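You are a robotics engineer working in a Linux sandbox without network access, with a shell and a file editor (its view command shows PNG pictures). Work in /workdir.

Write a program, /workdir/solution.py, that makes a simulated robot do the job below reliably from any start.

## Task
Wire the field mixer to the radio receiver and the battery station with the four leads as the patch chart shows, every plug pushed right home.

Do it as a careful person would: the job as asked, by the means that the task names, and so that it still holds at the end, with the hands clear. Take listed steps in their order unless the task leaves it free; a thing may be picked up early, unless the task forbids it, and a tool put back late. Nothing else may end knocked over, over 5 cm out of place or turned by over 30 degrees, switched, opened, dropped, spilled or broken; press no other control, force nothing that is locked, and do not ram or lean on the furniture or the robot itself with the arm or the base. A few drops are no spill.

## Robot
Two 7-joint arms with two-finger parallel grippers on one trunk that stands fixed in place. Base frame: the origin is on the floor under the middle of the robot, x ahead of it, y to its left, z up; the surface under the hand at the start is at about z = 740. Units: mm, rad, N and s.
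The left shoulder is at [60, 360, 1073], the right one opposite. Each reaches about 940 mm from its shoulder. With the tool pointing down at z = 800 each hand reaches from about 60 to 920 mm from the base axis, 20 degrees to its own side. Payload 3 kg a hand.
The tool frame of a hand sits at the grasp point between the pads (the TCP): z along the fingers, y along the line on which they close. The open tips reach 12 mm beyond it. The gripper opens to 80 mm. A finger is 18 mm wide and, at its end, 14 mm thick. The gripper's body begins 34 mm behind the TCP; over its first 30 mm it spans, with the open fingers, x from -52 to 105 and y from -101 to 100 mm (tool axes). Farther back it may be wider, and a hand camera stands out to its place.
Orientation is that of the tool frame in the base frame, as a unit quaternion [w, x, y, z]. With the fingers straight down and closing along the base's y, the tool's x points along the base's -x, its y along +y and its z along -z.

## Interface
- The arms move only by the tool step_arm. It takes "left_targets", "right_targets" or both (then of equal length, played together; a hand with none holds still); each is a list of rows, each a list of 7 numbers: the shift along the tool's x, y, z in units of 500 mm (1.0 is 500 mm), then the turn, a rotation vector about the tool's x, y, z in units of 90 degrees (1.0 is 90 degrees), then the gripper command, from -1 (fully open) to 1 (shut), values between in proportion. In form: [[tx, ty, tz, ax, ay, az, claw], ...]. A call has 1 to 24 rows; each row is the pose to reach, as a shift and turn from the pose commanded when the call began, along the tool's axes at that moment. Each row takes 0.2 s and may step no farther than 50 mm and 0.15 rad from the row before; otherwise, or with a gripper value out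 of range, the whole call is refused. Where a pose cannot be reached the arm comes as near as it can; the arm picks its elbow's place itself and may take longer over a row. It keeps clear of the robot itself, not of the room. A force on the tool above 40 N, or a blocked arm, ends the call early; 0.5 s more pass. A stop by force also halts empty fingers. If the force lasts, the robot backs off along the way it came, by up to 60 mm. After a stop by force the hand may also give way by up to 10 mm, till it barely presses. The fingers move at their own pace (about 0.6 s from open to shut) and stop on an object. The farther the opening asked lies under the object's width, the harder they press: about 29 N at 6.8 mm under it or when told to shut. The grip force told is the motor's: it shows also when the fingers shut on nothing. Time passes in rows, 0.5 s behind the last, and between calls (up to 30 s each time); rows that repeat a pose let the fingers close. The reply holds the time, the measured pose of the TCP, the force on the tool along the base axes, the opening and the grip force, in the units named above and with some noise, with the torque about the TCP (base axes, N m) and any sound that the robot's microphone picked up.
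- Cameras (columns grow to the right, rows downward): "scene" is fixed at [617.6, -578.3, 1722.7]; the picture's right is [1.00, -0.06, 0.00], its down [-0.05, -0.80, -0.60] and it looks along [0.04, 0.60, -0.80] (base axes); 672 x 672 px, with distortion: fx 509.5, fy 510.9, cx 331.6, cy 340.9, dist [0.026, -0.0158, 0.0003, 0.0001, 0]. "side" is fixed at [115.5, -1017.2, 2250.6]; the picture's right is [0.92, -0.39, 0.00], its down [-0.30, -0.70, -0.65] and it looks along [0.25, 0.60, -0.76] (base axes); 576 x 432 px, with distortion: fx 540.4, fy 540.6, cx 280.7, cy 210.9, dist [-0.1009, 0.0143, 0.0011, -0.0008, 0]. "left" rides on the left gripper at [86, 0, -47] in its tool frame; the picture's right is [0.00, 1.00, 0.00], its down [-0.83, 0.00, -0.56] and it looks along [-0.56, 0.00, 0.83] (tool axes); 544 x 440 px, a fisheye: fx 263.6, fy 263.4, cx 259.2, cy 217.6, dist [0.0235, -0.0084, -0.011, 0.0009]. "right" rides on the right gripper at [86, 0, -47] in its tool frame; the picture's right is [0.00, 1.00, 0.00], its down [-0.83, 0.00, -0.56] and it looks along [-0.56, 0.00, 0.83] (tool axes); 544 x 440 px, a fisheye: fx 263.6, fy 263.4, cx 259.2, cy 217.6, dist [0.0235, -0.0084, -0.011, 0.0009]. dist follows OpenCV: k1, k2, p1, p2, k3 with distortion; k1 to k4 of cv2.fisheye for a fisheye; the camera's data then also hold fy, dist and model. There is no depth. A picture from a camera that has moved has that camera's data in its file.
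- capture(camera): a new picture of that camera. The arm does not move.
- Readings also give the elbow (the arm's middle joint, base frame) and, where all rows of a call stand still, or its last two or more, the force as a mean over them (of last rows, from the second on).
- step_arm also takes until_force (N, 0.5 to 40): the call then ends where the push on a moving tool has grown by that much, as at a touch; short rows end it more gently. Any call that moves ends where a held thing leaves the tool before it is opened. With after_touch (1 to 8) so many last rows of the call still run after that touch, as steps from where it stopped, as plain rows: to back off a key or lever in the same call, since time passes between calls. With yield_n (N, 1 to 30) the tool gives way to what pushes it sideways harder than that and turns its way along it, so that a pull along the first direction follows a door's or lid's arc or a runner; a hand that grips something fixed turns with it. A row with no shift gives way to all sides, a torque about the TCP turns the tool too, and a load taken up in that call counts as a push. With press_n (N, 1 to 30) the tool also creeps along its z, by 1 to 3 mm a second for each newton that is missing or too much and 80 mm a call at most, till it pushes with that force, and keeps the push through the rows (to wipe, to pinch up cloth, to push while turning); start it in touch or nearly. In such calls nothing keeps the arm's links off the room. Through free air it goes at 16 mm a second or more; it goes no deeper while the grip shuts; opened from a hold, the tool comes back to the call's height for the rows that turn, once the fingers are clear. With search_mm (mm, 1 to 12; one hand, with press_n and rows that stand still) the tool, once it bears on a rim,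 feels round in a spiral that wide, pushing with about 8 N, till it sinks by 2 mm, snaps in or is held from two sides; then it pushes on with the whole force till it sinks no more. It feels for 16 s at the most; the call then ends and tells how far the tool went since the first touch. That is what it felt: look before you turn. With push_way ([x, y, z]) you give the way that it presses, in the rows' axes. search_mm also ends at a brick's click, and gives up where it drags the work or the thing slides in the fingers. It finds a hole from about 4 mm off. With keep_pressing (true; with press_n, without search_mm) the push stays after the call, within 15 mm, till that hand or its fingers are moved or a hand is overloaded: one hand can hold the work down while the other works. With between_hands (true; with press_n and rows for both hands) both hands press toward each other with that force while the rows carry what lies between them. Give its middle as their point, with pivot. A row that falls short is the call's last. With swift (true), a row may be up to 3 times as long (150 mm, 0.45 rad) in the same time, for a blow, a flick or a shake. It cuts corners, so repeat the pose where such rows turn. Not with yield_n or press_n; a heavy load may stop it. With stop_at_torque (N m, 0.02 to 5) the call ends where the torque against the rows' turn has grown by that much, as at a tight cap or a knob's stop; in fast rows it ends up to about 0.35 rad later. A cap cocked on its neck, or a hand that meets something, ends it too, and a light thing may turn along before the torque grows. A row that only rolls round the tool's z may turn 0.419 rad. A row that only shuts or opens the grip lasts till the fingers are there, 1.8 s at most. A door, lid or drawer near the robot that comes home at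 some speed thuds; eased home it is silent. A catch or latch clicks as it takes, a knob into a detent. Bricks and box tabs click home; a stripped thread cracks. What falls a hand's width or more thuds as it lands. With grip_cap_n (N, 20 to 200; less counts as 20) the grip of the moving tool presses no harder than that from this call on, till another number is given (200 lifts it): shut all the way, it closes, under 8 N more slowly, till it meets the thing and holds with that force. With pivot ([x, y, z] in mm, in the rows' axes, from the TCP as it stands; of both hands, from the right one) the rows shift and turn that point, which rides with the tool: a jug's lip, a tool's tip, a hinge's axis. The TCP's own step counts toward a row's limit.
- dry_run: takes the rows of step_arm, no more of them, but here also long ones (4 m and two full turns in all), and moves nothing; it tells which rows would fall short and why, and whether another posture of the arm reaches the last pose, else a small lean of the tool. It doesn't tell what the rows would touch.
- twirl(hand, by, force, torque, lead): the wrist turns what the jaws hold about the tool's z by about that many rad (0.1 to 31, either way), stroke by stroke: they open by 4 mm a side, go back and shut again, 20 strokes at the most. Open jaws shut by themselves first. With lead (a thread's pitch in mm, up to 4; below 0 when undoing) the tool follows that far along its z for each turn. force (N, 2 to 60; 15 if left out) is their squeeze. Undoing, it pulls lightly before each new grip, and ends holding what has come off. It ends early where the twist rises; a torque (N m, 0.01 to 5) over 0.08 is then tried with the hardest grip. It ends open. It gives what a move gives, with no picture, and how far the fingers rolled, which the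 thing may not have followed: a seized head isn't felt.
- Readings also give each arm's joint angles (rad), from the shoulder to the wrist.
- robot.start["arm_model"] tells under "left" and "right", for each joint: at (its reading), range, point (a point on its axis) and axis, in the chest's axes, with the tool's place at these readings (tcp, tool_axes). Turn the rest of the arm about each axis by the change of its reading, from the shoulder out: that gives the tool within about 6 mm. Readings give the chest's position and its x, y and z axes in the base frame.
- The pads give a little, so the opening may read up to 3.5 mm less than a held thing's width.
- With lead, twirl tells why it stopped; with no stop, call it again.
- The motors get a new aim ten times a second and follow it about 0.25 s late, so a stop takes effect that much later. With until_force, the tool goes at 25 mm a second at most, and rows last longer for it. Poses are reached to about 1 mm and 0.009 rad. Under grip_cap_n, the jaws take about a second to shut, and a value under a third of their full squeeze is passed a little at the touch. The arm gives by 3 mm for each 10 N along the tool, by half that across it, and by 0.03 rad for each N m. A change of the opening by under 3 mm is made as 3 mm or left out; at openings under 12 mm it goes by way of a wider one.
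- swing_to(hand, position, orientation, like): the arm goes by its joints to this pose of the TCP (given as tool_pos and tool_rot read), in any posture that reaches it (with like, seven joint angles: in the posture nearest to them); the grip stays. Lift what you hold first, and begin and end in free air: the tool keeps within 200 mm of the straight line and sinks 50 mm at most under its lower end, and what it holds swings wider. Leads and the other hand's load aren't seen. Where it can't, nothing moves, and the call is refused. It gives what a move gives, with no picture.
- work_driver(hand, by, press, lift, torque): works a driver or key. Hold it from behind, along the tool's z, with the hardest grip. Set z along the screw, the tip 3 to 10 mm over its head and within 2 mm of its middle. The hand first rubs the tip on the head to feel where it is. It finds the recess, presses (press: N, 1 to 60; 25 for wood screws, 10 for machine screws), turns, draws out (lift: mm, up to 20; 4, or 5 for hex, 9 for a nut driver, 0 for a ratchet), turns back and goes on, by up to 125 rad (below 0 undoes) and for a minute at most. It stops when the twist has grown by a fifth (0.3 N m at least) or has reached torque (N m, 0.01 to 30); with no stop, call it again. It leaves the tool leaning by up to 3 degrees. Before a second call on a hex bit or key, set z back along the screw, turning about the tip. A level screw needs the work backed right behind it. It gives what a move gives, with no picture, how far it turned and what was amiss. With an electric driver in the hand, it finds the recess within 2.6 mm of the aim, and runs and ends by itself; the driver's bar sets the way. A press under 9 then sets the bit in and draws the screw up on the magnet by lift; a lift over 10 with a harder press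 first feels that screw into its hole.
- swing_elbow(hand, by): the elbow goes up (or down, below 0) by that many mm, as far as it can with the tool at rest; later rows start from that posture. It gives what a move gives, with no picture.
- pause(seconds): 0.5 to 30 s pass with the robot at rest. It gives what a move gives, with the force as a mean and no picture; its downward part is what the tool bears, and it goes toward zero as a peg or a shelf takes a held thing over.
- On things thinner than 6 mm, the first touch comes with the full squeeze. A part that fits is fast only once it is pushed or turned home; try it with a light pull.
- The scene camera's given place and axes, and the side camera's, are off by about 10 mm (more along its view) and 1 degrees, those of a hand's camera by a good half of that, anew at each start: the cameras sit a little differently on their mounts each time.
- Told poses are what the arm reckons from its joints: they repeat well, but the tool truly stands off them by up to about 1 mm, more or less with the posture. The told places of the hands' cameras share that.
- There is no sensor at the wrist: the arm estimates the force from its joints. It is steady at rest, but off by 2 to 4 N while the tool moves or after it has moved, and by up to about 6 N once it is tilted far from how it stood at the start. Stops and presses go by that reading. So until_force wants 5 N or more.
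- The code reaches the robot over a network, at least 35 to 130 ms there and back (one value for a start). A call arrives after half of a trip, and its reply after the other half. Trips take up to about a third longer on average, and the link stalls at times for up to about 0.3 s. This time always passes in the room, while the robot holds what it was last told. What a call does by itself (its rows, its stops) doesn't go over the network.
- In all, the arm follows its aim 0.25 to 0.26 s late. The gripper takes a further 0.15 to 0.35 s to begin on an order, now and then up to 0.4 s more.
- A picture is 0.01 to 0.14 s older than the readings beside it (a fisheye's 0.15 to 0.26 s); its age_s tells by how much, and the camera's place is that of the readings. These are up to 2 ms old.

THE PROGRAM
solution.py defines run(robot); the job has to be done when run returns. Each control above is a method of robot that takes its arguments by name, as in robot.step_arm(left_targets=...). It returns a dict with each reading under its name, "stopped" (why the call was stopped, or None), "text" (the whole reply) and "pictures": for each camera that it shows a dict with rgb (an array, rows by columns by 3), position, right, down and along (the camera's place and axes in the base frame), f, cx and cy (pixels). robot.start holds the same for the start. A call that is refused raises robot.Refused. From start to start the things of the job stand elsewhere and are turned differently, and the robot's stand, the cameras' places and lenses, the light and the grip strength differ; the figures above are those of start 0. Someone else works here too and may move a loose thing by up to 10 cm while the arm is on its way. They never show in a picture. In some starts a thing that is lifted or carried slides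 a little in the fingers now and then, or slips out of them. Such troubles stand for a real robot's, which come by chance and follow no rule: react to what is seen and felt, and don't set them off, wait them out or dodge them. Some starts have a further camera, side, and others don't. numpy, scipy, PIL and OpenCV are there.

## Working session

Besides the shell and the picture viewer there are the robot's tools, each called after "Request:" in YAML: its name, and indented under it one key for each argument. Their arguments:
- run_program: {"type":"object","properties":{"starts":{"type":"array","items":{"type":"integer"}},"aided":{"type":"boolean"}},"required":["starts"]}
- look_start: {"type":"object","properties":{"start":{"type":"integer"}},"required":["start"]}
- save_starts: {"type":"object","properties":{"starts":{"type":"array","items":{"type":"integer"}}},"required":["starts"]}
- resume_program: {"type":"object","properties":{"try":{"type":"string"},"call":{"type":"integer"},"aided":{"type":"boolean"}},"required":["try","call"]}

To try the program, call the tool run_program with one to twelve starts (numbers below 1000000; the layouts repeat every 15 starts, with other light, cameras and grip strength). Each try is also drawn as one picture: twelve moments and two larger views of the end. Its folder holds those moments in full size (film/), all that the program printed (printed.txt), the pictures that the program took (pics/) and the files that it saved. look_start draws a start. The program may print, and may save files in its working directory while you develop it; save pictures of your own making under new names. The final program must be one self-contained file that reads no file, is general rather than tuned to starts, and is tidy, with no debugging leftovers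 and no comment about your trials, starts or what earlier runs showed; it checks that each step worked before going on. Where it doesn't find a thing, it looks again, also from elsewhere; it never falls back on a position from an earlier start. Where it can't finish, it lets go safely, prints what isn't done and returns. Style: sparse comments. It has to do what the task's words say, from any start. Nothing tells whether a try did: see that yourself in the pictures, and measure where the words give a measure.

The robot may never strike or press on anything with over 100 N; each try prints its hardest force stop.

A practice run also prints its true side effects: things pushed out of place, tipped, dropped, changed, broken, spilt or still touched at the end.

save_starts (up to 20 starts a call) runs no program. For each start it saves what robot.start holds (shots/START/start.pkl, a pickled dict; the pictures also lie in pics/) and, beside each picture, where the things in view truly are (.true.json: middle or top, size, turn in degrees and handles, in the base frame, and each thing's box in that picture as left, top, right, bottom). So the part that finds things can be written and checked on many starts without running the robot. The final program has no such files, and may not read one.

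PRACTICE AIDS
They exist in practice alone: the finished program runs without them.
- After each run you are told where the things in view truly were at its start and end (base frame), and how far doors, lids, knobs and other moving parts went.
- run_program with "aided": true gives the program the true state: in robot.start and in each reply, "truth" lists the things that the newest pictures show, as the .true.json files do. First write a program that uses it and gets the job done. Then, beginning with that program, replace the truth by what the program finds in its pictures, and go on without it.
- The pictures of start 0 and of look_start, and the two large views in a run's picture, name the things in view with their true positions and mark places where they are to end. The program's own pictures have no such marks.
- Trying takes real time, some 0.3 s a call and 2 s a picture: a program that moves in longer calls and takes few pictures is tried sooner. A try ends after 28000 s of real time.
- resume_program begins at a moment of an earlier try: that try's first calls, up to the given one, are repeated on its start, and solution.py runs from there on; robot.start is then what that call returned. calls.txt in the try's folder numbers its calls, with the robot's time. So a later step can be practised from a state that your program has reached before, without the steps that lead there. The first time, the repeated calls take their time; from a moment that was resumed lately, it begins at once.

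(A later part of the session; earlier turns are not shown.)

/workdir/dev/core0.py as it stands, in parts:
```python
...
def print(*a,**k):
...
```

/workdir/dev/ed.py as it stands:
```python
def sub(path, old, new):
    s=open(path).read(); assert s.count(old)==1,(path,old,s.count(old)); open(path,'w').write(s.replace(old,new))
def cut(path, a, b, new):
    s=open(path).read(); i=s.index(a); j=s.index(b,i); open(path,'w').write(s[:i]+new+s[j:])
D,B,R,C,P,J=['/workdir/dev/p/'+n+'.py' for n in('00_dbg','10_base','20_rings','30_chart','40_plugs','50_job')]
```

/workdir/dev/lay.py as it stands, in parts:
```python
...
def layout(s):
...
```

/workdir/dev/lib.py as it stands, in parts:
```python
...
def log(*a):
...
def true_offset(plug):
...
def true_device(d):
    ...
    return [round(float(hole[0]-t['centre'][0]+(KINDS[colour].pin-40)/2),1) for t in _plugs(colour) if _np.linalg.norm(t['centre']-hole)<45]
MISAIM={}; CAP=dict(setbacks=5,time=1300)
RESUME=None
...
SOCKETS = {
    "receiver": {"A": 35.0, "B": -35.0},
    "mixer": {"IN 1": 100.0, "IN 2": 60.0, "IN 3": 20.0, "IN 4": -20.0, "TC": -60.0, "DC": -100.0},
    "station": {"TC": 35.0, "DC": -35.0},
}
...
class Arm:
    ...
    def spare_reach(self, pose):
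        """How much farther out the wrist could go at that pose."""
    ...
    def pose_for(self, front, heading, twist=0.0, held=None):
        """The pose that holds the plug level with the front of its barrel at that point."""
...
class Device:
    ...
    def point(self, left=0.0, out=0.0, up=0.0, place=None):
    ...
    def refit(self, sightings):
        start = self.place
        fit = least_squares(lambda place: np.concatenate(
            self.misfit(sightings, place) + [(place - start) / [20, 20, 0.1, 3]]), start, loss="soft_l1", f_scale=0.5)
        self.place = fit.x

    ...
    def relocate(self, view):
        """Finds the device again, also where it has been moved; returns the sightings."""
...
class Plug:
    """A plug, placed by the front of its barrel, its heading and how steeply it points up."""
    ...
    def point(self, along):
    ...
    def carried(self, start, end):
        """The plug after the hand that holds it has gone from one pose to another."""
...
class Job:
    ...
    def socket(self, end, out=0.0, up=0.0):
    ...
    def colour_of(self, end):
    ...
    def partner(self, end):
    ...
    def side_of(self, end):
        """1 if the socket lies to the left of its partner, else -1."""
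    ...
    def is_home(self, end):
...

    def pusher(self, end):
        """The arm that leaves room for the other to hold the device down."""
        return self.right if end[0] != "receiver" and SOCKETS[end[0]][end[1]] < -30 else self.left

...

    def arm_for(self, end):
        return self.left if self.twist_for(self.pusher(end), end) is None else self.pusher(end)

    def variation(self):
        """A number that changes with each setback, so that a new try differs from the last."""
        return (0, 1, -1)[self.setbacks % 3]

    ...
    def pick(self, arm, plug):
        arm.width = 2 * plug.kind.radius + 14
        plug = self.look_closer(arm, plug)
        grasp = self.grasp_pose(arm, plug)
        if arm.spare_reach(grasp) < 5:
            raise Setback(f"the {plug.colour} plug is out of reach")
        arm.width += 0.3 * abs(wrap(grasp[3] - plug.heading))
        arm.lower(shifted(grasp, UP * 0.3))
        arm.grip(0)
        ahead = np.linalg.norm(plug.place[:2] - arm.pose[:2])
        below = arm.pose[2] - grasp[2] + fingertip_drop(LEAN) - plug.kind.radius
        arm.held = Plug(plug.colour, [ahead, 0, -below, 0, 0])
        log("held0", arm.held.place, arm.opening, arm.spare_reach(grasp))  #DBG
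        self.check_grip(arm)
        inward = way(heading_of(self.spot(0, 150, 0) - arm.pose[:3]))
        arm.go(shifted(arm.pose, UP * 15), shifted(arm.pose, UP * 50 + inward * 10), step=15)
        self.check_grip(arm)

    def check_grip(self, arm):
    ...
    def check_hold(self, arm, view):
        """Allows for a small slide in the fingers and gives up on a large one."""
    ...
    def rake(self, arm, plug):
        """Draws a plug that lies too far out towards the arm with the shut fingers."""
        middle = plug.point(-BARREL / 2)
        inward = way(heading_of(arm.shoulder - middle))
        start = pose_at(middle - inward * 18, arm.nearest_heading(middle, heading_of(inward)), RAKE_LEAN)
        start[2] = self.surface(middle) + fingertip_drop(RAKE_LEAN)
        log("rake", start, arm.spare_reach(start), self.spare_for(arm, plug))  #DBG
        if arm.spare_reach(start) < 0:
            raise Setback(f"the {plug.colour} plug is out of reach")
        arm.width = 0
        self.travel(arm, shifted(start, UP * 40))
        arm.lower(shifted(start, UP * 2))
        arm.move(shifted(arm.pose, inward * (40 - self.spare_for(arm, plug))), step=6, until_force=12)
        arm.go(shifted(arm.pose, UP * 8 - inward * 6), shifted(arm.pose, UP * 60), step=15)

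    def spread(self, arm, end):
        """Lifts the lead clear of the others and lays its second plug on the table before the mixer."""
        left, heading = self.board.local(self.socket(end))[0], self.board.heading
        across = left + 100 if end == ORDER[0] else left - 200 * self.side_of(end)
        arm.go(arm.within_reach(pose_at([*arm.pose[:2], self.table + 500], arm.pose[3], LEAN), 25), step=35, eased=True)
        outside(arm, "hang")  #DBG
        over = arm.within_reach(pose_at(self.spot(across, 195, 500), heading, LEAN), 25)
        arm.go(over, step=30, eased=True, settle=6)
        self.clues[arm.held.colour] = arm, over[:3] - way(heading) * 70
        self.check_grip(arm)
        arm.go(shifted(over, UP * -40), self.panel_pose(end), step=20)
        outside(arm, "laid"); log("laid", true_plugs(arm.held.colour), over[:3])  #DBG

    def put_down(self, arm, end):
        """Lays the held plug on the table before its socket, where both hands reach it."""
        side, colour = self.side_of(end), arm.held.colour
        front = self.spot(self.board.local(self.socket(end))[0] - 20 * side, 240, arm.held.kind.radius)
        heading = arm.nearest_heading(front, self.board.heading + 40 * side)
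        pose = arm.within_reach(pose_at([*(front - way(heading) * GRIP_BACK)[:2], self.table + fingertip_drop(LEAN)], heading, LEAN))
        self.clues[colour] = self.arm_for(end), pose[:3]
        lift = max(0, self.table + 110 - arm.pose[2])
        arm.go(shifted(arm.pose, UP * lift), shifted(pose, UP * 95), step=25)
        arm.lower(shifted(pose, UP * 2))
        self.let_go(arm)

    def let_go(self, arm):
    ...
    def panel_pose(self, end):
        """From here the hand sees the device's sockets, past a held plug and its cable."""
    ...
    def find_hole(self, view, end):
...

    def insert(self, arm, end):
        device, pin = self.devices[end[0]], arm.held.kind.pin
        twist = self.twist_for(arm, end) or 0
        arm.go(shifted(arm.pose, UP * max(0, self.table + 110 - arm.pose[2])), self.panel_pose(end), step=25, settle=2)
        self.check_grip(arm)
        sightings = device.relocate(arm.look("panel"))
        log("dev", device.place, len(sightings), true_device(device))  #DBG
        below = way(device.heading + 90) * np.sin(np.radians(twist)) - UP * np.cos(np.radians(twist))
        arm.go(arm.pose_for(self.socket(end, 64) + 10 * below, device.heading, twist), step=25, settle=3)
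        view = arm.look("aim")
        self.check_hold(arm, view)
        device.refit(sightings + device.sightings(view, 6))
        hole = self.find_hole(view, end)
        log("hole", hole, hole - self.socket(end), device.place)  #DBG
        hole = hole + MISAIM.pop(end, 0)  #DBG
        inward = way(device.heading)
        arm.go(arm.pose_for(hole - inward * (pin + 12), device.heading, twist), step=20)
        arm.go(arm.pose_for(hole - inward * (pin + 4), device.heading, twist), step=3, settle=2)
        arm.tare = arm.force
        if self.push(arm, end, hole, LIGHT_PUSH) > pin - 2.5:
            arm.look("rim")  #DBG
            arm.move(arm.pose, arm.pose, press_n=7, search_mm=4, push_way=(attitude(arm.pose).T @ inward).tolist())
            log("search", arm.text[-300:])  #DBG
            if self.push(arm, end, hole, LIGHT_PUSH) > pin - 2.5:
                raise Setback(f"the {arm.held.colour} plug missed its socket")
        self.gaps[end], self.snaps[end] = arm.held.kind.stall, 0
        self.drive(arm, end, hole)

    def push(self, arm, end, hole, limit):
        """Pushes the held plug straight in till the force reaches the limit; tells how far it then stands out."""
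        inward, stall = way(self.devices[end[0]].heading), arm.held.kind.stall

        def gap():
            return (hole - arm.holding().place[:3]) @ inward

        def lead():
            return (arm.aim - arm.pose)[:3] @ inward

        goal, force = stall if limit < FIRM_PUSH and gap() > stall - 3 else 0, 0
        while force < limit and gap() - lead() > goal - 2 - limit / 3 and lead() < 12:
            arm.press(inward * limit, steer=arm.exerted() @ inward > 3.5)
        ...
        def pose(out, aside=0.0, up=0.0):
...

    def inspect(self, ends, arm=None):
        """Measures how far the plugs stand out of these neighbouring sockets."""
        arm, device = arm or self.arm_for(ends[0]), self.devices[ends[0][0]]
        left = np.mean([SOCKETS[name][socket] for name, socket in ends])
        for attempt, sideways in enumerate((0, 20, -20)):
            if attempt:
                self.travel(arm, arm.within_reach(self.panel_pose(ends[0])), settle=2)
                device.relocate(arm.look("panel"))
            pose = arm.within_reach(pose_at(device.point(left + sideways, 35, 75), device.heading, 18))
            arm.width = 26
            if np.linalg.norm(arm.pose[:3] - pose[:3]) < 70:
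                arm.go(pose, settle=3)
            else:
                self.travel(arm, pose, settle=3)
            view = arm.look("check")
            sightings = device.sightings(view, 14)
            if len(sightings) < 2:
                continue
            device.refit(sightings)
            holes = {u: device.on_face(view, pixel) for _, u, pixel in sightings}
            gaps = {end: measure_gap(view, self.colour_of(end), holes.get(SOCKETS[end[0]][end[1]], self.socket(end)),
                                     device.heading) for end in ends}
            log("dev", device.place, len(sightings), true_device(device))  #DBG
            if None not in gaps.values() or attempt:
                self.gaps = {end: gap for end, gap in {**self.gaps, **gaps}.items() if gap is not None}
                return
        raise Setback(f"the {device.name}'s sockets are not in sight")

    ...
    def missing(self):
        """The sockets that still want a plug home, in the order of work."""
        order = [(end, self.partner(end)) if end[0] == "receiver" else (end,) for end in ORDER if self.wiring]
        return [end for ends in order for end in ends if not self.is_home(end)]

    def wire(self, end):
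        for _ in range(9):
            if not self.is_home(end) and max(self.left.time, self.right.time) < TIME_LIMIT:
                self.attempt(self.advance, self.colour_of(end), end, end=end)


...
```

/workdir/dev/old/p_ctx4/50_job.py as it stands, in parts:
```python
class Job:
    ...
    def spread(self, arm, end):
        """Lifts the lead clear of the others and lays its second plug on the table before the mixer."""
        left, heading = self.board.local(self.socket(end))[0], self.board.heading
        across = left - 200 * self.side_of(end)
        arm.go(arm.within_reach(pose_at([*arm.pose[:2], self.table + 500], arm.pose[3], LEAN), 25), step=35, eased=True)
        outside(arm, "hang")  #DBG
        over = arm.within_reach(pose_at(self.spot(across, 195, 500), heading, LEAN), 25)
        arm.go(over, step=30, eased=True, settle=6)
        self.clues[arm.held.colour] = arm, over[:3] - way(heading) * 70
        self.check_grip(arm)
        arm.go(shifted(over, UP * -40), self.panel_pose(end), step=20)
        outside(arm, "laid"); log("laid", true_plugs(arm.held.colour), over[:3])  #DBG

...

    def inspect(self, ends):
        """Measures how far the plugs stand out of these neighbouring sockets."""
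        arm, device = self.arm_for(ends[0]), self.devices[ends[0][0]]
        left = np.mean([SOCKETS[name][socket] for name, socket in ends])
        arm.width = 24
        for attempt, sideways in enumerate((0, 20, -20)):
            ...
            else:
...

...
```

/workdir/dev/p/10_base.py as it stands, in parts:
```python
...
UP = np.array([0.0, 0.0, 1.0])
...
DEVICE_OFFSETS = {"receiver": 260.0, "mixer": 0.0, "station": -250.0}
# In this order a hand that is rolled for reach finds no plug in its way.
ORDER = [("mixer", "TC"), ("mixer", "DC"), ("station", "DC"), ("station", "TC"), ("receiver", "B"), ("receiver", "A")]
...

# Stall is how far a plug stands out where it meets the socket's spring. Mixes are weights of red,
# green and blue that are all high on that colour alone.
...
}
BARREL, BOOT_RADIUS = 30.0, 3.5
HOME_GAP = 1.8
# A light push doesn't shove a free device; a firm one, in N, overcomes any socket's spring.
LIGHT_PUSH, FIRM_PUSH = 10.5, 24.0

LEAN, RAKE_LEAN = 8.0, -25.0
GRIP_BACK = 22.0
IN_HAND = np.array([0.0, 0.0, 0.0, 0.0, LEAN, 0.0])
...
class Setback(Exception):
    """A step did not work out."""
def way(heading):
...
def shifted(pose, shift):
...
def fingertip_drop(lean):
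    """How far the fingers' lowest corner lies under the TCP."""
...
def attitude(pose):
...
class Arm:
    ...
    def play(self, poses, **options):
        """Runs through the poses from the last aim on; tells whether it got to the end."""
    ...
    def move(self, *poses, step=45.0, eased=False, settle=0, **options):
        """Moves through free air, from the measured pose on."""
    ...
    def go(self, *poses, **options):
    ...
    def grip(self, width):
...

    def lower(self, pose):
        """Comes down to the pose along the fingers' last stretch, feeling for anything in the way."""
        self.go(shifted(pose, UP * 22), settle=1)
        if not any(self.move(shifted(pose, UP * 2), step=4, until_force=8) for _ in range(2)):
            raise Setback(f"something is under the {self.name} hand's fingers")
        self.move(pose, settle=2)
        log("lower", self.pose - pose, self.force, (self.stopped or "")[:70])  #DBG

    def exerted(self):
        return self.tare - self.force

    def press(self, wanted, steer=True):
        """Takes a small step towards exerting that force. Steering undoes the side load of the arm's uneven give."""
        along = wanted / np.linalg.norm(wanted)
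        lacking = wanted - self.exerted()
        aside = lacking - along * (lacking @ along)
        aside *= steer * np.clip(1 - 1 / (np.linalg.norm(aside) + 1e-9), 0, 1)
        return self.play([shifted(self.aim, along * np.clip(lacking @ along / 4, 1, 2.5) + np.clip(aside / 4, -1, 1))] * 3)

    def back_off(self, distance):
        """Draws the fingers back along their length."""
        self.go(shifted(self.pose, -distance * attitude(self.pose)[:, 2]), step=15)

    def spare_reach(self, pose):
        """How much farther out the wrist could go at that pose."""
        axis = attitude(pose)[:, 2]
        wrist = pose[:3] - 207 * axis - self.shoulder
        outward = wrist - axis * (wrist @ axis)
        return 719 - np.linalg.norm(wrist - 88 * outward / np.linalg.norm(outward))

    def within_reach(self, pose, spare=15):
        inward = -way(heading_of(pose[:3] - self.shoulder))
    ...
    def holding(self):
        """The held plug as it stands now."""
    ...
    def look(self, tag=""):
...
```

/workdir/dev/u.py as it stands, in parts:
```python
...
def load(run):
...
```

```bash
cd /workdir/dev; cat > x.py <<'E'
from lay import *
import os
held=Plug("white",[22,0,-7,0,0]); seen=set()
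for s in sorted(int(d) for d in os.listdir('/workdir/shots') if d.isdigit()):
    L,R,D=layout(s); row=[]
    if not D or s%15 in seen: continue
    seen.add(s%15)
    for arm,n,k in ((L,'receiver','A'),(L,'receiver','B'),(L,'mixer','IN 1'),(L,'mixer','DC'),(R,'station','TC'),(R,'station','DC'),(L,'station','TC')):
        d=D[n]; row.append(f"{arm.name[0]}{n[0]}{k}:"+'/'.join(f"{arm.spare_reach(arm.pose_for(d.point(SOCKETS[n][k]),d.heading,t,held)):.0f}" for t in (-14,14)))
    print(s%15,D['mixer'].place.round(),' '.join(row))
E
python x.py; ls ../shots
```

```text
0 [684. 209. 791.   2.] lrA:208/226 lrB:224/231 lmIN 1:230/219 lmDC:188/149 rsTC:97/141 rsDC:132/168 lsTC:138/87
3 [709. 284. 791.  -1.] lrA:139/171 lrB:165/188 lmIN 1:194/199 lmDC:187/164 rsTC:37/92 rsDC:80/128 lsTC:155/117
4 [719. 203. 791.   1.] lrA:171/188 lrB:186/193 lmIN 1:193/183 lmDC:154/118 rsTC:74/118 rsDC:109/144 lsTC:107/59
5 [693. 266. 791.  -3.] lrA:151/183 lrB:177/200 lmIN 1:207/212 lmDC:201/178 rsTC:67/125 rsDC:112/163 lsTC:171/133
6 [676. 225. 791.   1.] lrA:203/225 lrB:222/234 lmIN 1:235/228 lmDC:201/165 rsTC:95/143 rsDC:133/173 lsTC:153/105
7 [715. 244. 791.   1.] lrA:162/185 lrB:181/195 lmIN 1:197/193 lmDC:170/139 rsTC:54/102 rsDC:91/132 lsTC:129/84
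10 [760. 272. 791.  -1.] lrA:100/128 lrB:123/142 lmIN 1:145/149 lmDC:136/113 rsTC:4/56 rsDC:44/89 lsTC:104/67
11 [698. 226. 791.   0.] lrA:178/200 lrB:196/209 lmIN 1:212/207 lmDC:182/149 rsTC:80/128 rsDC:118/159 lsTC:138/92
12 [683. 290. 791.  -1.] lrA:161/195 lrB:188/213 lmIN 1:219/225 lmDC:214/190 rsTC:55/112 rsDC:99/150 lsTC:183/144
13 [712. 274. 791.   2.] lrA:161/187 lrB:182/198 lmIN 1:200/199 lmDC:179/150 rsTC:35/85 rsDC:74/116 lsTC:140/97
14 [685. 243. 791.   0.] lrA:183/209 lrB:205/221 lmIN 1:224/221 lmDC:199/168 rsTC:82/134 rsDC:122/166 lsTC:160/115
0
1
10
11
12
13
14
2
3
4
5
6
7
8
9
```

```bash
cd /workdir/dev; cp -r p old/p_ctx5; python - <<'E'
from ed import *
cut(B,'# In this order a hand that is rolled','# Stall is how far','\n')
cut(B,'# Stall is how far','BARREL, BOOT_RADIUS','''# Mixes are weights of red, green and blue that are all high on that colour alone.
Kind = collections.namedtuple("Kind", "radius pin_radius pin mixes")
KINDS = {
    "white": Kind(6.0, 2.75, 10.0, ((0.0, 0.0, 0.6), (0.6, 0.0, 0.0))),
    "yellow": Kind(6.0, 1.75, 14.0, ((-0.8, 1.7, -0.9), (0.0, 1.0, -1.0))),
    "blue": Kind(7.0, 3.2, 30.0, ((0.0, -2.2, 2.2), (-1.8, 0.0, 1.8))),
    "red": Kind(7.0, 3.2, 30.0, ((1.7, -4.25, 2.55), (1.9, -1.9, 0.0))),
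}
''')
cut(B,"# A light push doesn't shove",'\nLEAN, RAKE_LEAN','''# A push of this many N doesn't shove a device; twisting lets the plug slip past the socket's spring under it.
PUSH, TWIST = 9.0, 12.0
''')
cut(B,'    def lower(self, pose):','    def back_off','''    def lower(self, pose):
        """Feels its way down till the fingertips touch what lies under the pose, then eases them off it."""
        self.go(shifted(pose, UP * 22), settle=1)
        if not any(self.move(shifted(pose, UP * 5), step=4, until_force=8) for _ in range(2)):
            raise Setback(f"something is under the {self.name} hand's fingers")
        self.tare = self.force
        for depth in (-2, 0.5, 3, 5.5, 8):
            self.play([shifted(pose, -UP * depth)] * 3)
            log("push down", depth, self.pose[2] - pose[2], self.exerted())  #DBG
            if self.stopped or self.exerted()[2] < -4 and self.pose[2] - self.aim[2] > 1.3:
                break
        touch = self.pose[2] - pose[2]
        self.play([shifted(pose, UP * (touch + 1.2))] * 2)
        log("lower", touch, self.pose - pose, self.force, (self.stopped or "")[:70])  #DBG
        return self.pose[2] - pose[2] - touch

    def exerted(self):
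        return self.tare - self.force

    def press(self, heading, twists):
        """Steps the held plug towards a push of PUSH along the heading, through the twists, easing any side load."""
        along, exerted = way(heading), self.exerted()
        aside = along * (exerted @ along) - exerted
        aside *= (exerted @ along > 3.5) * np.clip(1 - 1 / (np.linalg.norm(aside) + 1e-9), 0, 1)
        step = along * np.clip((PUSH + 2 - exerted @ along) / 4, -1, 2.5) + np.clip(aside / 4, -1, 1)
        front = self.held.carried(IN_HAND, self.aim).place[:3]
        shares = np.linspace(0, 1, len(twists) + 1)[1:]
        rows = [self.pose_for(front + step * share, heading, twist) for share, twist in zip(shares, twists)]
        return self.play(rows + rows[-1:] * 2)

''')
sub(R,'(place - start) / [20, 20, 0.1, 3]','(place - start) / [20, 20, 3, 3]')
cut(J,'    def pusher(self, end):','    def variation','''    def arm_for(self, end):
        return self.right if end[0] == "station" else self.left

''')
sub(J,'''        arm.lower(shifted(grasp, UP * 0.3))
''','''        clearance = arm.lower(grasp)
''')
sub(J,'below = arm.pose[2] - grasp[2] + fingertip_drop(LEAN) - plug.kind.radius','below = clearance + fingertip_drop(LEAN) - plug.kind.radius')
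sub(J,'''        arm.lower(shifted(start, UP * 2))
        arm.move(shifted(arm.pose, inward *''','''        arm.lower(start)
        arm.move(shifted(arm.pose, UP + inward *''')
sub(J,'''across = left + 100 if end == ORDER[0] else left - 200 * self.side_of(end)''','''across = left - 200 * self.side_of(end)''')
sub(J,'''        arm.lower(shifted(pose, UP * 2))
        self.let_go(arm)''','''        arm.go(shifted(pose, UP * 6), step=15, settle=1)
        self.let_go(arm)''')
cut(J,'    def insert(self, arm, end):','    def inspect(self','''    def insert(self, arm, end):
        device, pin = self.devices[end[0]], arm.held.kind.pin
        arm.go(shifted(arm.pose, UP * max(0, self.table + 110 - arm.pose[2])), self.panel_pose(end), step=25, settle=2)
        self.check_grip(arm)
        sightings = device.relocate(arm.look("panel"))
        log("dev", device.place, len(sightings), true_device(device))  #DBG
        arm.go(arm.pose_for(self.socket(end, 64, -10), device.heading), step=25, settle=3)
        view = arm.look("aim")
        self.check_hold(arm, view)
        device.refit(sightings + device.sightings(view, 6))
        hole = self.find_hole(view, end)
        log("hole", hole, hole - self.socket(end), device.place)  #DBG
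        hole = hole + MISAIM.pop(end, 0)  #DBG
        inward = way(device.heading)
        arm.go(arm.pose_for(hole - inward * (pin + 12), device.heading), step=20)
        arm.go(arm.pose_for(hole - inward * (pin + 4), device.heading), step=3, settle=2)
        arm.tare = arm.force
        if not self.enter(arm, end, hole):
            arm.look("rim")  #DBG
            arm.move(arm.pose, arm.pose, press_n=7, search_mm=4, push_way=(attitude(arm.pose).T @ inward).tolist())
            log("search", arm.text[-300:])  #DBG
            if not self.enter(arm, end, hole):
                raise Setback(f"the {arm.held.colour} plug missed its socket")
        self.gaps[end], self.snaps[end] = pin / 2, 0
        self.work_home(arm, end, hole)

    def standing_out(self, arm, end, hole):
        return (hole - arm.holding().place[:3]) @ way(self.devices[end[0]].heading)

    def enter(self, arm, end, hole):
        """Pushes the held plug straight ahead till it meets something; tells whether its pin is in the hole."""
        heading, pin = self.devices[end[0]].heading, arm.held.kind.pin
        for _ in range(pin.__int__() // 2 + 6):
            if arm.exerted() @ way(heading) > PUSH - 1 or self.standing_out(arm, end, hole) < 0.4 * pin:
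                break
            arm.press(heading, [0])
            self.check_grip(arm)
            log("push", self.standing_out(arm, end, hole), arm.exerted(), (arm.aim - arm.pose)[:3], (arm.stopped or "")[:60])  #DBG
        return self.standing_out(arm, end, hole) < pin - 2.5

    def work_home(self, arm, end, hole):
        """Twists the gripped plug to and fro under a light push till it has snapped in and goes no deeper."""
        heading, gaps, snapped = self.devices[end[0]].heading, [], False
        middle = -8 * arm.side * (arm.spare_reach(arm.pose) < 60)
        twist = 0
        for stroke in range(22):
            last, twist = twist, middle + TWIST * (-1) ** stroke
            arm.press(heading, np.linspace(last, twist, 6)[1:])
            self.check_grip(arm)
            snapped |= "snap" in arm.text
            gaps.append(self.standing_out(arm, end, hole))
            log("push twist", gaps[-1], arm.exerted(), (arm.aim - arm.pose)[:3], "snap" in arm.text, (arm.stopped or "")[:60])  #DBG
            strokes = 2 if snapped else 6
            still = stroke >= strokes and gaps[-1 - strokes] - gaps[-1] < 0.5 and arm.exerted() @ way(heading) > PUSH - 3
            if still or arm.stopped or gaps[-1] < -7:
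                break
        self.snaps[end] += snapped
        log("twisted", len(gaps), gaps[-1], snapped)  #DBG
        arm.play([arm.pose_for(arm.holding().point(0.5), heading, t) for t in (twist / 2, 0, 0)])
        self.let_go(arm)

    def take_hold(self, arm, end):
        """Grips a plug that droops out of its socket and sets it level."""
        colour, gap, heading = self.colour_of(end), self.gaps[end], self.devices[end[0]].heading
        front = self.socket(end, gap)
        grasp = arm.pose_for(front, heading, held=Plug(colour, [GRIP_BACK, 0, -4, 0, 0]))
        arm.width = 26
        arm.go(shifted(grasp, -30 * attitude(grasp)[:, 2]), step=20, settle=1)
        arm.go(grasp, step=6, settle=2)
        arm.tare = arm.force
        arm.grip(0)
        plug = Plug(colour, [*self.socket(end), heading, 14 / max(KINDS[colour].pin - gap, 3)])
        plug.place[:3] = plug.point(-gap)
        arm.held = plug.carried(arm.pose, IN_HAND)
        self.check_grip(arm)
        arm.play([arm.pose_for(front, heading)] * 3)
        arm.look("regrip"); log("levelled", arm.exerted(), true_offset(arm.holding()))  #DBG

    def push_home(self, end):
        """Looks at a plug in its socket and, if it stands out, works it further in."""
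        self.inspect([end])
        if end in self.gaps and not self.is_home(end):
            self.take_hold(self.arm_for(end), end)
            self.work_home(self.arm_for(end), end, self.socket(end))

''')
sub(J,'pin.__int__() // 2 + 6','round(pin / 2) + 6')
sub(J,'def inspect(self, ends, arm=None):','def inspect(self, ends):')
sub(J,'arm or self.arm_for(ends[0])','self.arm_for(ends[0])')
cut(J,'        order = [(end, self.partner(end))','    def wire','''        order = [sorted(self.wiring[colour], key=lambda end: end[0] == "mixer") for colour in KINDS if self.wiring]
        return [end for ends in order for end in ends if not self.is_home(end)]

''')
E
python build.py debug; sed -n 20,50p p/10_base.py; grep -n "ORDER\|stall\|FIRM\|LIGHT" p/*.py
```

```text
RING_RADIUS, RING_SCORE = 10.6, 0.2

# Sockets from left to right, as on the chart, each with its offset from the middle of the face.
SOCKETS = {
    "receiver": {"A": 35.0, "B": -35.0},
    "mixer": {"IN 1": 100.0, "IN 2": 60.0, "IN 3": 20.0, "IN 4": -20.0, "TC": -60.0, "DC": -100.0},
    "station": {"TC": 35.0, "DC": -35.0},
}
DEVICE_OFFSETS = {"receiver": 260.0, "mixer": 0.0, "station": -250.0}

# Mixes are weights of red, green and blue that are all high on that colour alone.
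Kind = collections.namedtuple("Kind", "radius pin_radius pin mixes")
KINDS = {
    "white": Kind(6.0, 2.75, 10.0, ((0.0, 0.0, 0.6), (0.6, 0.0, 0.0))),
    "yellow": Kind(6.0, 1.75, 14.0, ((-0.8, 1.7, -0.9), (0.0, 1.0, -1.0))),
    "blue": Kind(7.0, 3.2, 30.0, ((0.0, -2.2, 2.2), (-1.8, 0.0, 1.8))),
    "red": Kind(7.0, 3.2, 30.0, ((1.7, -4.25, 2.55), (1.9, -1.9, 0.0))),
}
BARREL, BOOT_RADIUS = 30.0, 3.5
HOME_GAP = 1.8
# A push of this many N doesn't shove a device; twisting lets the plug slip past the socket's spring under it.
PUSH, TWIST = 9.0, 12.0

LEAN, RAKE_LEAN = 8.0, -25.0
GRIP_BACK = 22.0
IN_HAND = np.array([0.0, 0.0, 0.0, 0.0, LEAN, 0.0])
TRAVEL_HEIGHT = 960.0
TIME_LIMIT = 2700.0
LOOKOUTS = ((520, 720), (690, -310), (480, 420), (480, 130), (480, -80), (430, -330), (720, 700), (380, 750))
```

```bash
cd /workdir/dev; python - <<'E'
from ed import *
sub(B,'PUSH, TWIST = 9.0, 12.0','PUSH, TWIST = 10.0, 12.0')
sub(B,'(PUSH + 2 - exerted @ along) / 4','(PUSH - exerted @ along) / 3.5')
sub(J,'> PUSH - 1 or','> PUSH - 2 or')
sub(D,'CAP=dict(setbacks=5,time=1300)','CAP=dict(setbacks=5,time=1200)')
E
python build.py debug
```

```text
(no output)
```

Request:
run_program:
  starts: [31,40,35,39,42,48]
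  aided: true

```text
start 31: the program ran to its end; ended at 768 s after 458 calls; force stops 0; side effects: none; picture: runs/031_start31/film.png
truly, at the start (base frame, mm): red lead middle [669.0, 849.0, 743.0]; red plug middle [667.0, 717.0, 747.0], turned 4.0 degrees; red plug middle [708.0, 722.0, 747.0], turned 8.0 degrees; blue lead middle [572.0, 807.0, 743.0]; blue plug middle [581.0, 667.0, 747.0], turned 4.0 degrees; blue plug middle [628.0, 695.0, 747.0], turned 7.0 degrees; yellow lead middle [882.0, -381.0, 743.0]; yellow plug middle [896.0, -257.0, 746.0], turned 165.0 degrees; yellow plug middle [936.0, -268.0, 746.0], turned 165.0 degrees; white lead middle [790.0, -412.0, 743.0]; white plug middle [724.0, -308.0, 746.0], turned -157.0 degrees; white plug middle [763.0, -292.0, 746.0], turned -157.0 degrees
truly, at the end (base frame, mm): red lead middle [643.0, 403.0, 772.0]; red plug middle [756.0, 504.0, 791.0], turned 90.0 degrees; red plug middle [742.0, 306.0, 791.0], turned -93.0 degrees; blue lead middle [631.0, 332.0, 770.0]; blue plug middle [750.0, 434.0, 791.0], turned 99.0 degrees; blue plug middle [738.0, 226.0, 791.0], turned 87.0 degrees; yellow lead middle [621.0, 99.0, 784.0]; yellow plug middle [719.0, -7.0, 791.0], turned -88.0 degrees; yellow plug middle [727.0, 147.0, 791.0], turned 87.0 degrees; white lead middle [611.0, 24.0, 777.0]; white plug middle [713.0, -77.0, 791.0], turned 81.0 degrees; white plug middle [723.0, 106.0, 791.0], turned 89.0 degrees

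start 40: the program ran to its end; ended at 140 s after 96 calls; force stops 0; side effects: none; picture: runs/031_start40/film.png
truly, at the start (base frame, mm): red lead middle [646.0, 878.0, 743.0]; red plug middle [675.0, 749.0, 747.0], turned 20.0 degrees; red plug middle [714.0, 765.0, 747.0], turned 21.0 degrees; blue lead middle [576.0, 767.0, 743.0]; blue plug middle [489.0, 666.0, 747.0], turned -33.0 degrees; blue plug middle [525.0, 644.0, 747.0], turned -33.0 degrees; yellow lead middle [872.0, -298.0, 743.0]; yellow plug middle [799.0, -197.0, 746.0], turned -152.0 degrees; yellow plug middle [837.0, -179.0, 746.0], turned -152.0 degrees; white lead middle [746.0, -304.0, 743.0]; white plug middle [708.0, -188.0, 746.0], turned -171.0 degrees; white plug middle [750.0, -182.0, 746.0], turned -171.0 degrees; radio receiver middle [811.0, 526.0, 826.0], turned -91.0 degrees; work board middle [723.0, 272.0, 745.0], turned -91.0 degrees; field mixer middle [808.0, 271.0, 793.0], turned -91.0 degrees; battery station middle [805.0, 21.0, 797.0], turned -91.0 degrees
truly, at the end (base frame, mm): red lead middle [646.0, 878.0, 743.0]; red plug middle [675.0, 749.0, 747.0], turned 20.0 degrees; red plug middle [714.0, 765.0, 747.0], turned 21.0 degrees; blue lead middle [576.0, 767.0, 743.0]; blue plug middle [489.0, 666.0, 747.0], turned -33.0 degrees; blue plug middle [525.0, 644.0, 747.0], turned -33.0 degrees; yellow lead middle [872.0, -298.0, 743.0]; yellow plug middle [799.0, -197.0, 746.0], turned -152.0 degrees; yellow plug middle [837.0, -179.0, 746.0], turned -152.0 degrees; white lead middle [589.0, 16.0, 762.0]; white plug middle [741.0, -13.0, 791.0], turned 91.0 degrees; white plug middle [507.0, 148.0, 746.0], turned -145.0 degrees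; battery station middle [805.0, 21.0, 797.0], turned -91.0 degrees; field mixer middle [808.0, 271.0, 793.0], turned -91.0 degrees; work board middle [723.0, 272.0, 745.0], turned -91.0 degrees; patch chart middle [1005.0, 231.0, 873.0], turned -91.0 degrees
Setback: the receiver is not in sight.
Setback: the receiver is not in sight.
Setback: the receiver is not in sight.
Setback: the receiver is not in sight.
Setback: row 1 steps farther than a row can; nothing moved.
debug cap

start 35: the program ran to its end; ended at 585 s after 354 calls; force stops 0; side effects: none; picture: runs/031_start35/film.png
truly, at the start (base frame, mm): red lead middle [628.0, 865.0, 743.0]; red plug middle [624.0, 732.0, 747.0], turned 6.0 degrees; red plug middle [665.0, 738.0, 747.0], turned 6.0 degrees; blue lead middle [360.0, 817.0, 743.0]; blue plug middle [412.0, 694.0, 747.0], turned 31.0 degrees; blue plug middle [447.0, 717.0, 747.0], turned 31.0 degrees; yellow lead middle [804.0, -308.0, 744.0]; yellow plug middle [820.0, -188.0, 746.0], turned 163.0 degrees; yellow plug middle [862.0, -193.0, 746.0], turned 162.0 degrees; white lead middle [748.0, -323.0, 743.0]; white plug middle [730.0, -197.0, 746.0], turned 2.0 degrees; white plug middle [772.0, -206.0, 746.0], turned -1.0 degrees; battery station middle [726.0, 13.0, 797.0], turned -93.0 degrees; field mixer middle [741.0, 262.0, 793.0], turned -93.0 degrees; work board middle [656.0, 267.0, 745.0], turned -93.0 degrees
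truly, at the end (base frame, mm): red lead middle [628.0, 865.0, 743.0]; red plug middle [624.0, 732.0, 747.0], turned 6.0 degrees; red plug middle [665.0, 738.0, 747.0], turned 6.0 degrees; blue lead middle [589.0, 377.0, 784.0]; blue plug middle [703.0, 489.0, 791.0], turned 98.0 degrees; blue plug middle [690.0, 285.0, 791.0], turned 87.0 degrees; yellow lead middle [568.0, 135.0, 776.0]; yellow plug middle [670.0, 52.0, 791.0], turned 78.0 degrees; yellow plug middle [678.0, 206.0, 791.0], turned 87.0 degrees; white lead middle [560.0, 86.0, 774.0]; white plug middle [663.0, -18.0, 791.0], turned 76.0 degrees; white plug middle [673.0, 166.0, 791.0], turned 94.0 degrees; radio receiver middle [758.0, 517.0, 826.0], turned -92.0 degrees
Setback: the red plug is not in the fingers.
Setback: the left hand fell short.
Setback: the left hand fell short.
Setback: the left hand fell short.
Setback: the left hand fell short.
debug cap

start 39: the program ran to its end; ended at 890 s after 541 calls; force stops 1, the hardest at 40 N; side effects: none; picture: runs/031_start39/film.png
truly, at the start (base frame, mm): red lead middle [663.0, 826.0, 743.0]; red plug middle [706.0, 700.0, 747.0], turned 26.0 degrees; red plug middle [743.0, 720.0, 747.0], turned 26.0 degrees; blue lead middle [525.0, 723.0, 743.0]; blue plug middle [498.0, 593.0, 747.0], turned -4.0 degrees; blue plug middle [540.0, 591.0, 747.0], turned -4.0 degrees; yellow lead middle [829.0, -405.0, 743.0]; yellow plug middle [841.0, -280.0, 746.0], turned 166.0 degrees; yellow plug middle [882.0, -291.0, 746.0], turned 166.0 degrees; white lead middle [759.0, -357.0, 743.0]; white plug middle [759.0, -234.0, 746.0], turned 171.0 degrees; white plug middle [801.0, -241.0, 746.0], turned 171.0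 degrees; work board middle [733.0, 230.0, 745.0], turned -89.0 degrees; field mixer middle [818.0, 232.0, 793.0], turned -89.0 degrees; radio receiver middle [814.0, 487.0, 826.0], turned -89.0 degrees
truly, at the end (base frame, mm): red lead middle [650.0, 424.0, 779.0]; red plug middle [763.0, 525.0, 791.0], turned 96.0 degrees; red plug middle [771.0, 333.0, 791.0], turned 88.0 degrees; blue lead middle [656.0, 349.0, 769.0]; blue plug middle [765.0, 455.0, 791.0], turned -89.0 degrees; blue plug middle [770.0, 253.0, 791.0], turned 89.0 degrees; yellow lead middle [656.0, 114.0, 782.0]; yellow plug middle [764.0, 18.0, 791.0], turned -86.0 degrees; yellow plug middle [762.0, 173.0, 791.0], turned 89.0 degrees; white lead middle [661.0, 62.0, 781.0]; white plug middle [762.0, -52.0, 791.0], turned -34.0 degrees; white plug middle [759.0, 134.0, 791.0], turned 89.0 degrees; camera middle [20.0, 720.0, 924.0], turned 10.0 degrees
Setback: the blue plug has slid in the fingers.
Setback: the left hand was stopped: stopped in row 9 (left hand): the held thing left the tool; the commanded pose is now the measured one.

start 42: the program ran to its end; ended at 638 s after 374 calls; force stops 0; side effects: none; picture: runs/031_start42/film.png
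truly, at the start (base frame, mm): red lead middle [686.0, 911.0, 743.0]; red plug middle [712.0, 781.0, 747.0], turned 18.0 degrees; red plug middle [751.0, 795.0, 747.0], turned 19.0 degrees; blue lead middle [520.0, 888.0, 743.0]; blue plug middle [506.0, 756.0, 747.0], turned 2.0 degrees; blue plug middle [548.0, 758.0, 747.0], turned 2.0 degrees; yellow lead middle [710.0, -303.0, 744.0]; yellow plug middle [763.0, -177.0, 746.0], turned 150.0 degrees; yellow plug middle [804.0, -233.0, 746.0], turned 172.0 degrees; white lead middle [696.0, -296.0, 745.0]; white plug middle [665.0, -178.0, 746.0], turned -173.0 degrees; white plug middle [702.0, -174.0, 746.0], turned -134.0 degrees; battery station middle [726.0, 39.0, 797.0], turned -91.0 degrees; field mixer middle [731.0, 289.0, 793.0], turned -91.0 degrees; work board middle [646.0, 291.0, 745.0], turned -91.0 degrees
truly, at the end (base frame, mm): red lead middle [686.0, 911.0, 743.0]; red plug middle [712.0, 781.0, 747.0], turned 18.0 degrees; red plug middle [751.0, 795.0, 747.0], turned 19.0 degrees; blue lead middle [570.0, 410.0, 773.0]; blue plug middle [686.0, 513.0, 791.0], turned -90.0 degrees; blue plug middle [680.0, 310.0, 791.0], turned 90.0 degrees; yellow lead middle [564.0, 154.0, 775.0]; yellow plug middle [668.0, 75.0, 791.0], turned 79.0 degrees; yellow plug middle [671.0, 230.0, 791.0], turned 89.0 degrees; white lead middle [558.0, 104.0, 775.0]; white plug middle [664.0, 5.0, 791.0], turned 81.0 degrees; white plug middle [668.0, 190.0, 791.0], turned 92.0 degrees; radio receiver middle [740.0, 543.0, 826.0], turned -89.0 degrees
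Setback: the left hand fell short.
Setback: the left hand fell short.
Setback: the left hand fell short.
Setback: the left hand fell short.
Setback: the left hand fell short.
debug cap

start 48: the program ran to its end; ended at 592 s after 345 calls; force stops 0; side effects: none; picture: runs/031_start48/film.png
truly, at the start (base frame, mm): red lead middle [637.0, 915.0, 743.0]; red plug middle [624.0, 783.0, 747.0], turned 2.0 degrees; red plug middle [666.0, 786.0, 747.0], turned 2.0 degrees; blue lead middle [489.0, 828.0, 743.0]; blue plug middle [428.0, 710.0, 747.0], turned -20.0 degrees; blue plug middle [468.0, 697.0, 747.0], turned -20.0 degrees; yellow lead middle [786.0, -275.0, 745.0]; yellow plug middle [836.0, -161.0, 746.0], turned 146.0 degrees; yellow plug middle [870.0, -185.0, 746.0], turned 147.0 degrees; white lead middle [776.0, -301.0, 744.0]; white plug middle [690.0, -211.0, 746.0], turned -147.0 degrees; white plug middle [728.0, -189.0, 746.0], turned -55.0 degrees; radio receiver middle [762.0, 538.0, 826.0], turned -91.0 degrees
truly, at the end (base frame, mm): red lead middle [637.0, 915.0, 743.0]; red plug middle [624.0, 783.0, 747.0], turned 2.0 degrees; red plug middle [666.0, 786.0, 747.0], turned 2.0 degrees; blue lead middle [594.0, 404.0, 774.0]; blue plug middle [710.0, 509.0, 791.0], turned 104.0 degrees; blue plug middle [706.0, 304.0, 791.0], turned 89.0 degrees; yellow lead middle [591.0, 149.0, 776.0]; yellow plug middle [695.0, 70.0, 791.0], turned 82.0 degrees; yellow plug middle [698.0, 224.0, 791.0], turned 89.0 degrees; white lead middle [585.0, 98.0, 773.0]; white plug middle [692.0, 0.0, 791.0], turned 44.0 degrees; white plug middle [695.0, 184.0, 791.0], turned -153.0 degrees; radio receiver middle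 [764.0, 538.0, 826.0], turned -91.0 degrees
Setback: the left hand fell short.
Setback: the left hand fell short.
Setback: the left hand fell short.
Setback: the left hand fell short.
Setback: the left hand fell short.
debug cap
```

```bash
cd /workdir/runs; for s in 31 39; do echo == $s; grep '^#' 031_start$s/dbg.txt | grep -e twisted -e '# gap' -e SETBACK -e '# lower' -e '# held ' -e '# dev' -e wide| cut -c1-140 | awk '{printf "%s | ", $0} /twisted|SETBACK/{print ""}' | sed 's/# //g; s/array//g; s/  */ /g' | cut -c1-520; echo; done
```

```text
== 31
lower 2.22 [ 0.53 -0.29 3.22 0.05 -0.05 0.01] [1. 0.1 0.5] | dev [727.41 -42.58 792.07 -3.17] 2 [[726.9, -43.4, -3.0]] | held [22.42 0.9 -8.61 0.03 2.81] share 0.88 rise 0.01 tilt 1.81 10.60 [(([-1.46, -0. , -1.28]), 90)] | twisted 9 -1.46 True | 
gap white -0.64 share 0.82 true [0.8] | dev [727.63 -42.22 792.01 -2.94] 2 [[726.9, -43.4, -3.0]] | lower 0.42 [-0.59 -0. 2.12 0.36 -0.2 0.07] [ 0.8 -0.2 -0.5] | dev [739.21 206.55 790.73 -2.75] 6 [[739.8, 206.5, -3.0]] | held [21.89 0.59 -8.01 0.01 4.56] share 0.88 rise 1.62 tilt 3.56 10.30 [(([-0.54, 0.16, 0.13]), 92)] | twisted 15 -2.44 True | 
gap white -1.19 share 0.82 true [-0.3] | dev [739.92 206.18 790.56 -2.44] 5 [[740.7, 205.7, -2.0]] | lower 6.77 [ 0.98 -0.31 8.57 0.13 -0. 0.07] [ 1.5 -1.1 -2.8] | lower 3.02 [ 0.04 0.67 4.22 -0.03 -0.19 0.03] [ 2. 0.9 -2.3] | dev [729.06 -42.71 791.96 -3.27] 2 [[727.9, -43.4, -3.0]] | held [21.23 0.92 -9.26 0.05 2.32] share 1.00 rise -0.36 tilt 1.32 10.60 [(([-1.42, -0.01, -1.65]), 90)] | twisted 8 -0.47 True | 
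gap yellow 0.67 share 0.88 true [1.4] | dev [729.48 -41.88 791.61 -3.21] 2 [[727.9, -43.4, -3.0]] | lower 1.92 [0.4 0.56 3.02 0.17 0. 0.06] [ 0.9 -1.3 0.3] | lower 0.52 [ 0.21 -0.16 1.62 0.13 -0.04 0.29] [ 0.9 2.2 -0.6] | dev [739.94 205.68 790.27 -2.54] 5 [[740.7, 205.7, -2.0]] | held [22.21 0.59 -7.22 -0.04 1.23] share 0.81 rise 1.32 tilt 0.23 10.30 [(([2.67, 0.61, 0.73]), 91)] | twisted 8 0.42 True | 
gap yellow 0.09 share 0.85 true [0.2] | dev [740.7 206.18 790.45 -2.36] 6 [[741.7, 205.7, -2.0]] | lower 0.32 [-0.13 0.14 1.12 -0.13 -0.21 0.03] [2.6 0.3 0.7] | dev [752.25 465.89 790.59 -2.99] 2 [[753.9, 461.5, -3.0]] | held [22.14 0.56 -6.7 -0.12 2.01] share 1.00 rise 1.29 tilt 1.01 12.40 [(([0.27, 0.19, 0.36]), 90)] | twisted 12 -2.07 True | 
gap blue -0.12 share 0.94 true [0.0] | dev [753.52 465.62 790.39 -2.44] 2 [[755.8, 460.6, -2.0]] | lower 0.52 [-0.03 0.22 1.92 -0.4 -0.07 0.31] [0.8 2. 0.6] | dev [741.02 205.9 790.25 -2.49] 6 [[741.7, 205.7, -2.0]] | held [22.2 0.61 -7.31 -0.09 0.66] share 0.94 rise 0.57 tilt -0.34 12.70 [(([-0. , -0.05, 0.69]), 89)] | twisted 15 -1.35 True | 
gap blue -0.33 share 1.00 true [0.1] | dev [741.22 206.27 790.38 -2.4 ] 6 [[741.7, 205.7, -2.0]] | lower 0.32 [ 0.54 -0.9 1.12 0. 0.13 0.06] [0.2 1. 0.6] | dev [753.73 465.2 790.41 -2.52] 2 [[755.8, 460.6, -2.0]] | held [21.14 0.37 -7.22 -0.4 1.27] share 1.00 rise 0.38 tilt 0.27 12.40 [(([ 0.52, 0.25, -0.84]), 90)] | twisted 20 -5.56 True | 
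gap red 0.08 share 0.91 true [-0.5] | dev [757.88 468.61 790.42 -4.24] 2 [[759.0, 464.1, -5.0]] | lower 0.62 [-0.57 0.12 1.62 0.14 -0.04 -0.07] [1. 1.6 0.6] | dev [742.49 205.53 790.16 -2.58] 6 [[742.7, 205.7, -2.0]] | held [21.65 0.53 -6.74 -0.42 1.65] share 1.00 rise 1.26 tilt 0.65 12.40 [(([-0.16, 0.24, 1.03]), 90)] | twisted 9 -0.49 True | 
gap red 0.11 share 0.91 true [-0.3] | dev [742.33 206.02 790.1 -2.53] 5 [[742.8, 206.5, -3.0]] | gap red 0.07 share 0.97 true [0.1] | gap blue -0.01 share 0.94 true [0.4] | dev [758.24 468.68 790.04 -4.61] 2 [[760.0, 464.1, -5.0]] | gap red -0.14 share 0.91 true [-0.4] | gap blue 0.19 share 0.94 true [0.1] | dev [742.22 206.31 790.01 -2.49] 6 [[742.8, 206.5, -3.0]] | gap yellow -0.03 share 0.94 true [-0.6] | gap white 0.06 share 0.85 true [-0.4] | dev [742.09 206.24 790.17 -2.56] 6 [[742.8, 206.5, -3.0]] | gap yell

== 39
lower -0.35 [ 0.18 -0.21 -0.35 0.11 0.06 -0. ] [-0.3 0.7 1.1] | dev [774.44 -20.07 790.38 1.12] 2 [[772.8, -18.9, 1.0]] | held [22.09 0.52 -7.04 0.17 3.07] share 0.88 rise 0.63 tilt 2.07 10.90 [(([-1.19, 1.62, -0.68]), 92)] | twisted 10 -1.58 True | 
gap white 0.50 share 0.85 true [1.4] | dev [774.72 -20.31 790.21 1.13] 2 [[773.8, -18.9, 1.0]] | lower -0.55 [ 0.75 -0.03 0.75 -0.09 -0.06 0.2 ] [-0.2 0.2 0.5] | lower 0.15 [-0.23 0.65 1.05 0.04 -0.2 -0.13] [0.1 0.6 1.9] | dev [768.91 231.04 791.34 0.93] 5 [[769.7, 231.2, 1.0]] | held [21.41 0.02 -6.51 -0.41 0.13] share 0.88 rise 1.55 tilt -0.87 10.90 [(([-0.59, -0.18, 1.46]), 88)] | twisted 7 -2.68 True | 
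gap white -0.92 share 0.88 true [-0.1] | dev [769.63 230.39 791.27 1.31] 5 [[770.7, 231.2, 1.0]] | lower -0.45 [ 0.12 -0.03 0.45 0.25 0.19 -0.04] [ 0. 0.7 -0.9] | dev [775.64 -20.11 790.19 1.17] 2 [[773.8, -18.9, 1.0]] | held [21.93 0.29 -6.64 -0.08 3.81] share 0.81 rise 2.32 tilt 2.81 10.90 [(([-0.25, 1.62, 0.41]), 93)] | twisted 14 -1.92 True | 
gap yellow 1.01 share 0.88 true [0.6] | dev [776.76 -18.19 790.03 0.24] 2 [[775.8, -17.0, 0.0]] | lower -0.25 [ 0.21 -0.24 1.35 0.15 0.15 -0.31] [-0.3 1. -0.4] | lower 0.35 [ 0.21 0.36 1.35 -0.06 0.02 -0.37] [-0.4 0.3 -0.3] | dev [770.15 230.48 791.28 1.36] 5 [[771.7, 231.2, 1.0]] | held [21.81 0.21 -7.37 -0.09 0.15] share 0.88 rise 0.80 tilt -0.85 10.90 [(([ 2.03, -0.18, -0.1 ]), 89)] | twisted 5 1.18 True | 
gap yellow -0.12 share 0.91 true [-0.2] | dev [770.36 230.58 791.4 1.42] 6 [[771.7, 231.2, 1.0]] | lower -0.05 [ 0.28 0.27 0.05 -0.2 0.11 -0.05] [-0.6 0.5 2. ] | dev [765.36 490.96 791.29 1.01] 2 [[767.8, 486.2, 1.0]] | held [22.25 0.14 -4.33 -0.09 10.07] share 0.94 rise 7.15 tilt 9.07 12.60 [(([0.41, 0.04, 0.69]), 99)] | SETBACK the blue plug has slid in the fingers | 
lower 0.05 [-0.11 0.49 1.15 -0.08 0.34 -0.22] [-0.7 -0.2 1.5] | dev [764.95 491.09 791.08 0.98] 2 [[767.8, 486.2, 1.0]] | held [21.76 0.18 -6.75 0.08 -2.65] share 1.00 rise -0.90 tilt -3.65 13.00 [(([-1.3 , -0.43, 0.1 ]), 86)] | twisted 14 -4.86 True | 
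gap blue -0.05 share 0.91 true [-1.0] | dev [766.17 490.41 791.08 1.36] 2 [[768.8, 484.4, 2.0]] | lower 0.15 [-0.43 -0.33 1.25 0.18 0.03 -0.08] [0. 1. 0.1] | dev [770.83 230.66 791.35 1.26] 6 [[771.7, 231.2, 1.0]] | held [21.65 0.03 -6.52 -0.47 1.72] share 1.00 rise 1.62 tilt 0.72 13.00 [(([-0.27, -0.73, -0.17]), 90)] | twisted 12 -1.96 True | 
gap blue 0.15 share 0.97 true [-0.3] | dev [771.2 230.89 791.23 1.38] 6 [[772.7, 231.2, 1.0]] | lower -0.05 [ 0. 0.35 1.05 -0.05 -0.18 -0.11] [-0.7 -0.2 -0.8] | SETBACK the left hand was stopped: stopped in row 9 (left hand): the held thing left the tool; the commanded pose is now the measured one | 
lower 0.25 [ 0.57 -0.13 0.75 0.13 0.05 -0.4 ] [-0.6 0.3 1. ] | dev [766.11 489.97 791.08 1.36] 1 [[768.8, 484.4, 2.0]] | held [21.43 0.1 -5.48 -0.1 5.56] share 1.00 rise 4.07 tilt 4.56 12.80 [(([-0.53, -0.12, -0.34]), 94)] | twisted 15 -2.93 True | 
gap red 0.19 share 1.00 true [0.0] | dev [767.82 490.37 790.95 1.3 ] 2 [[769.8, 485.2, 1.0]] | lower -0.05 [ 0.26 -0.22 1.05 -0.07 -0.3 -0.22] [ 1.9 -1.4 -0.6] | dev [772.51 232.04 790.74 1.55] 5 [[772.7, 231.2, 1.0]] | held [21.87 0.29 -6.26 -0.05 1.57] share 1.00 rise 1.79 tilt 0.57 12.60 [(([-0.58, -0.23, 0.03]), 90)] | twisted 22 1.62 False | 
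gap red 12.43 share 1.00 true [11.1] | dev [774.5 233.25 790.74 -0.33] 5 [[775.7, 233.0, 0.0]] | twisted 20 -0.98 True | 
gap red 0.75 share 0.97 true [0.1] | dev [775.21 233.24 790.97 -0.5 ] 5 [[775.7, 233.0, 0.0]] | gap red 0.33 share 0.94 true [0.0] | gap blue 0.23 share 0.97 true [-0.5] | dev [768.78 490.53 791.14 1.2 ] 2 [[770.8, 485.2, 1.0]] | gap red 0.54 share 0.94 true [-0.2] | gap blue 0.51 share 1.00 true [0.1] | dev [774.97 233.54 790.88 -0.49] 6 [[775.7, 233.0, 0.0]] | gap yellow 0.19 share 0.91 true [-0.7] | gap white -0.59 share 0.88 true [-0.0] | dev [774.87 233.4 791.41 -0.5 ] 6 [[775.7, 233.0, 0.0]] | gap yellow 0.67
```

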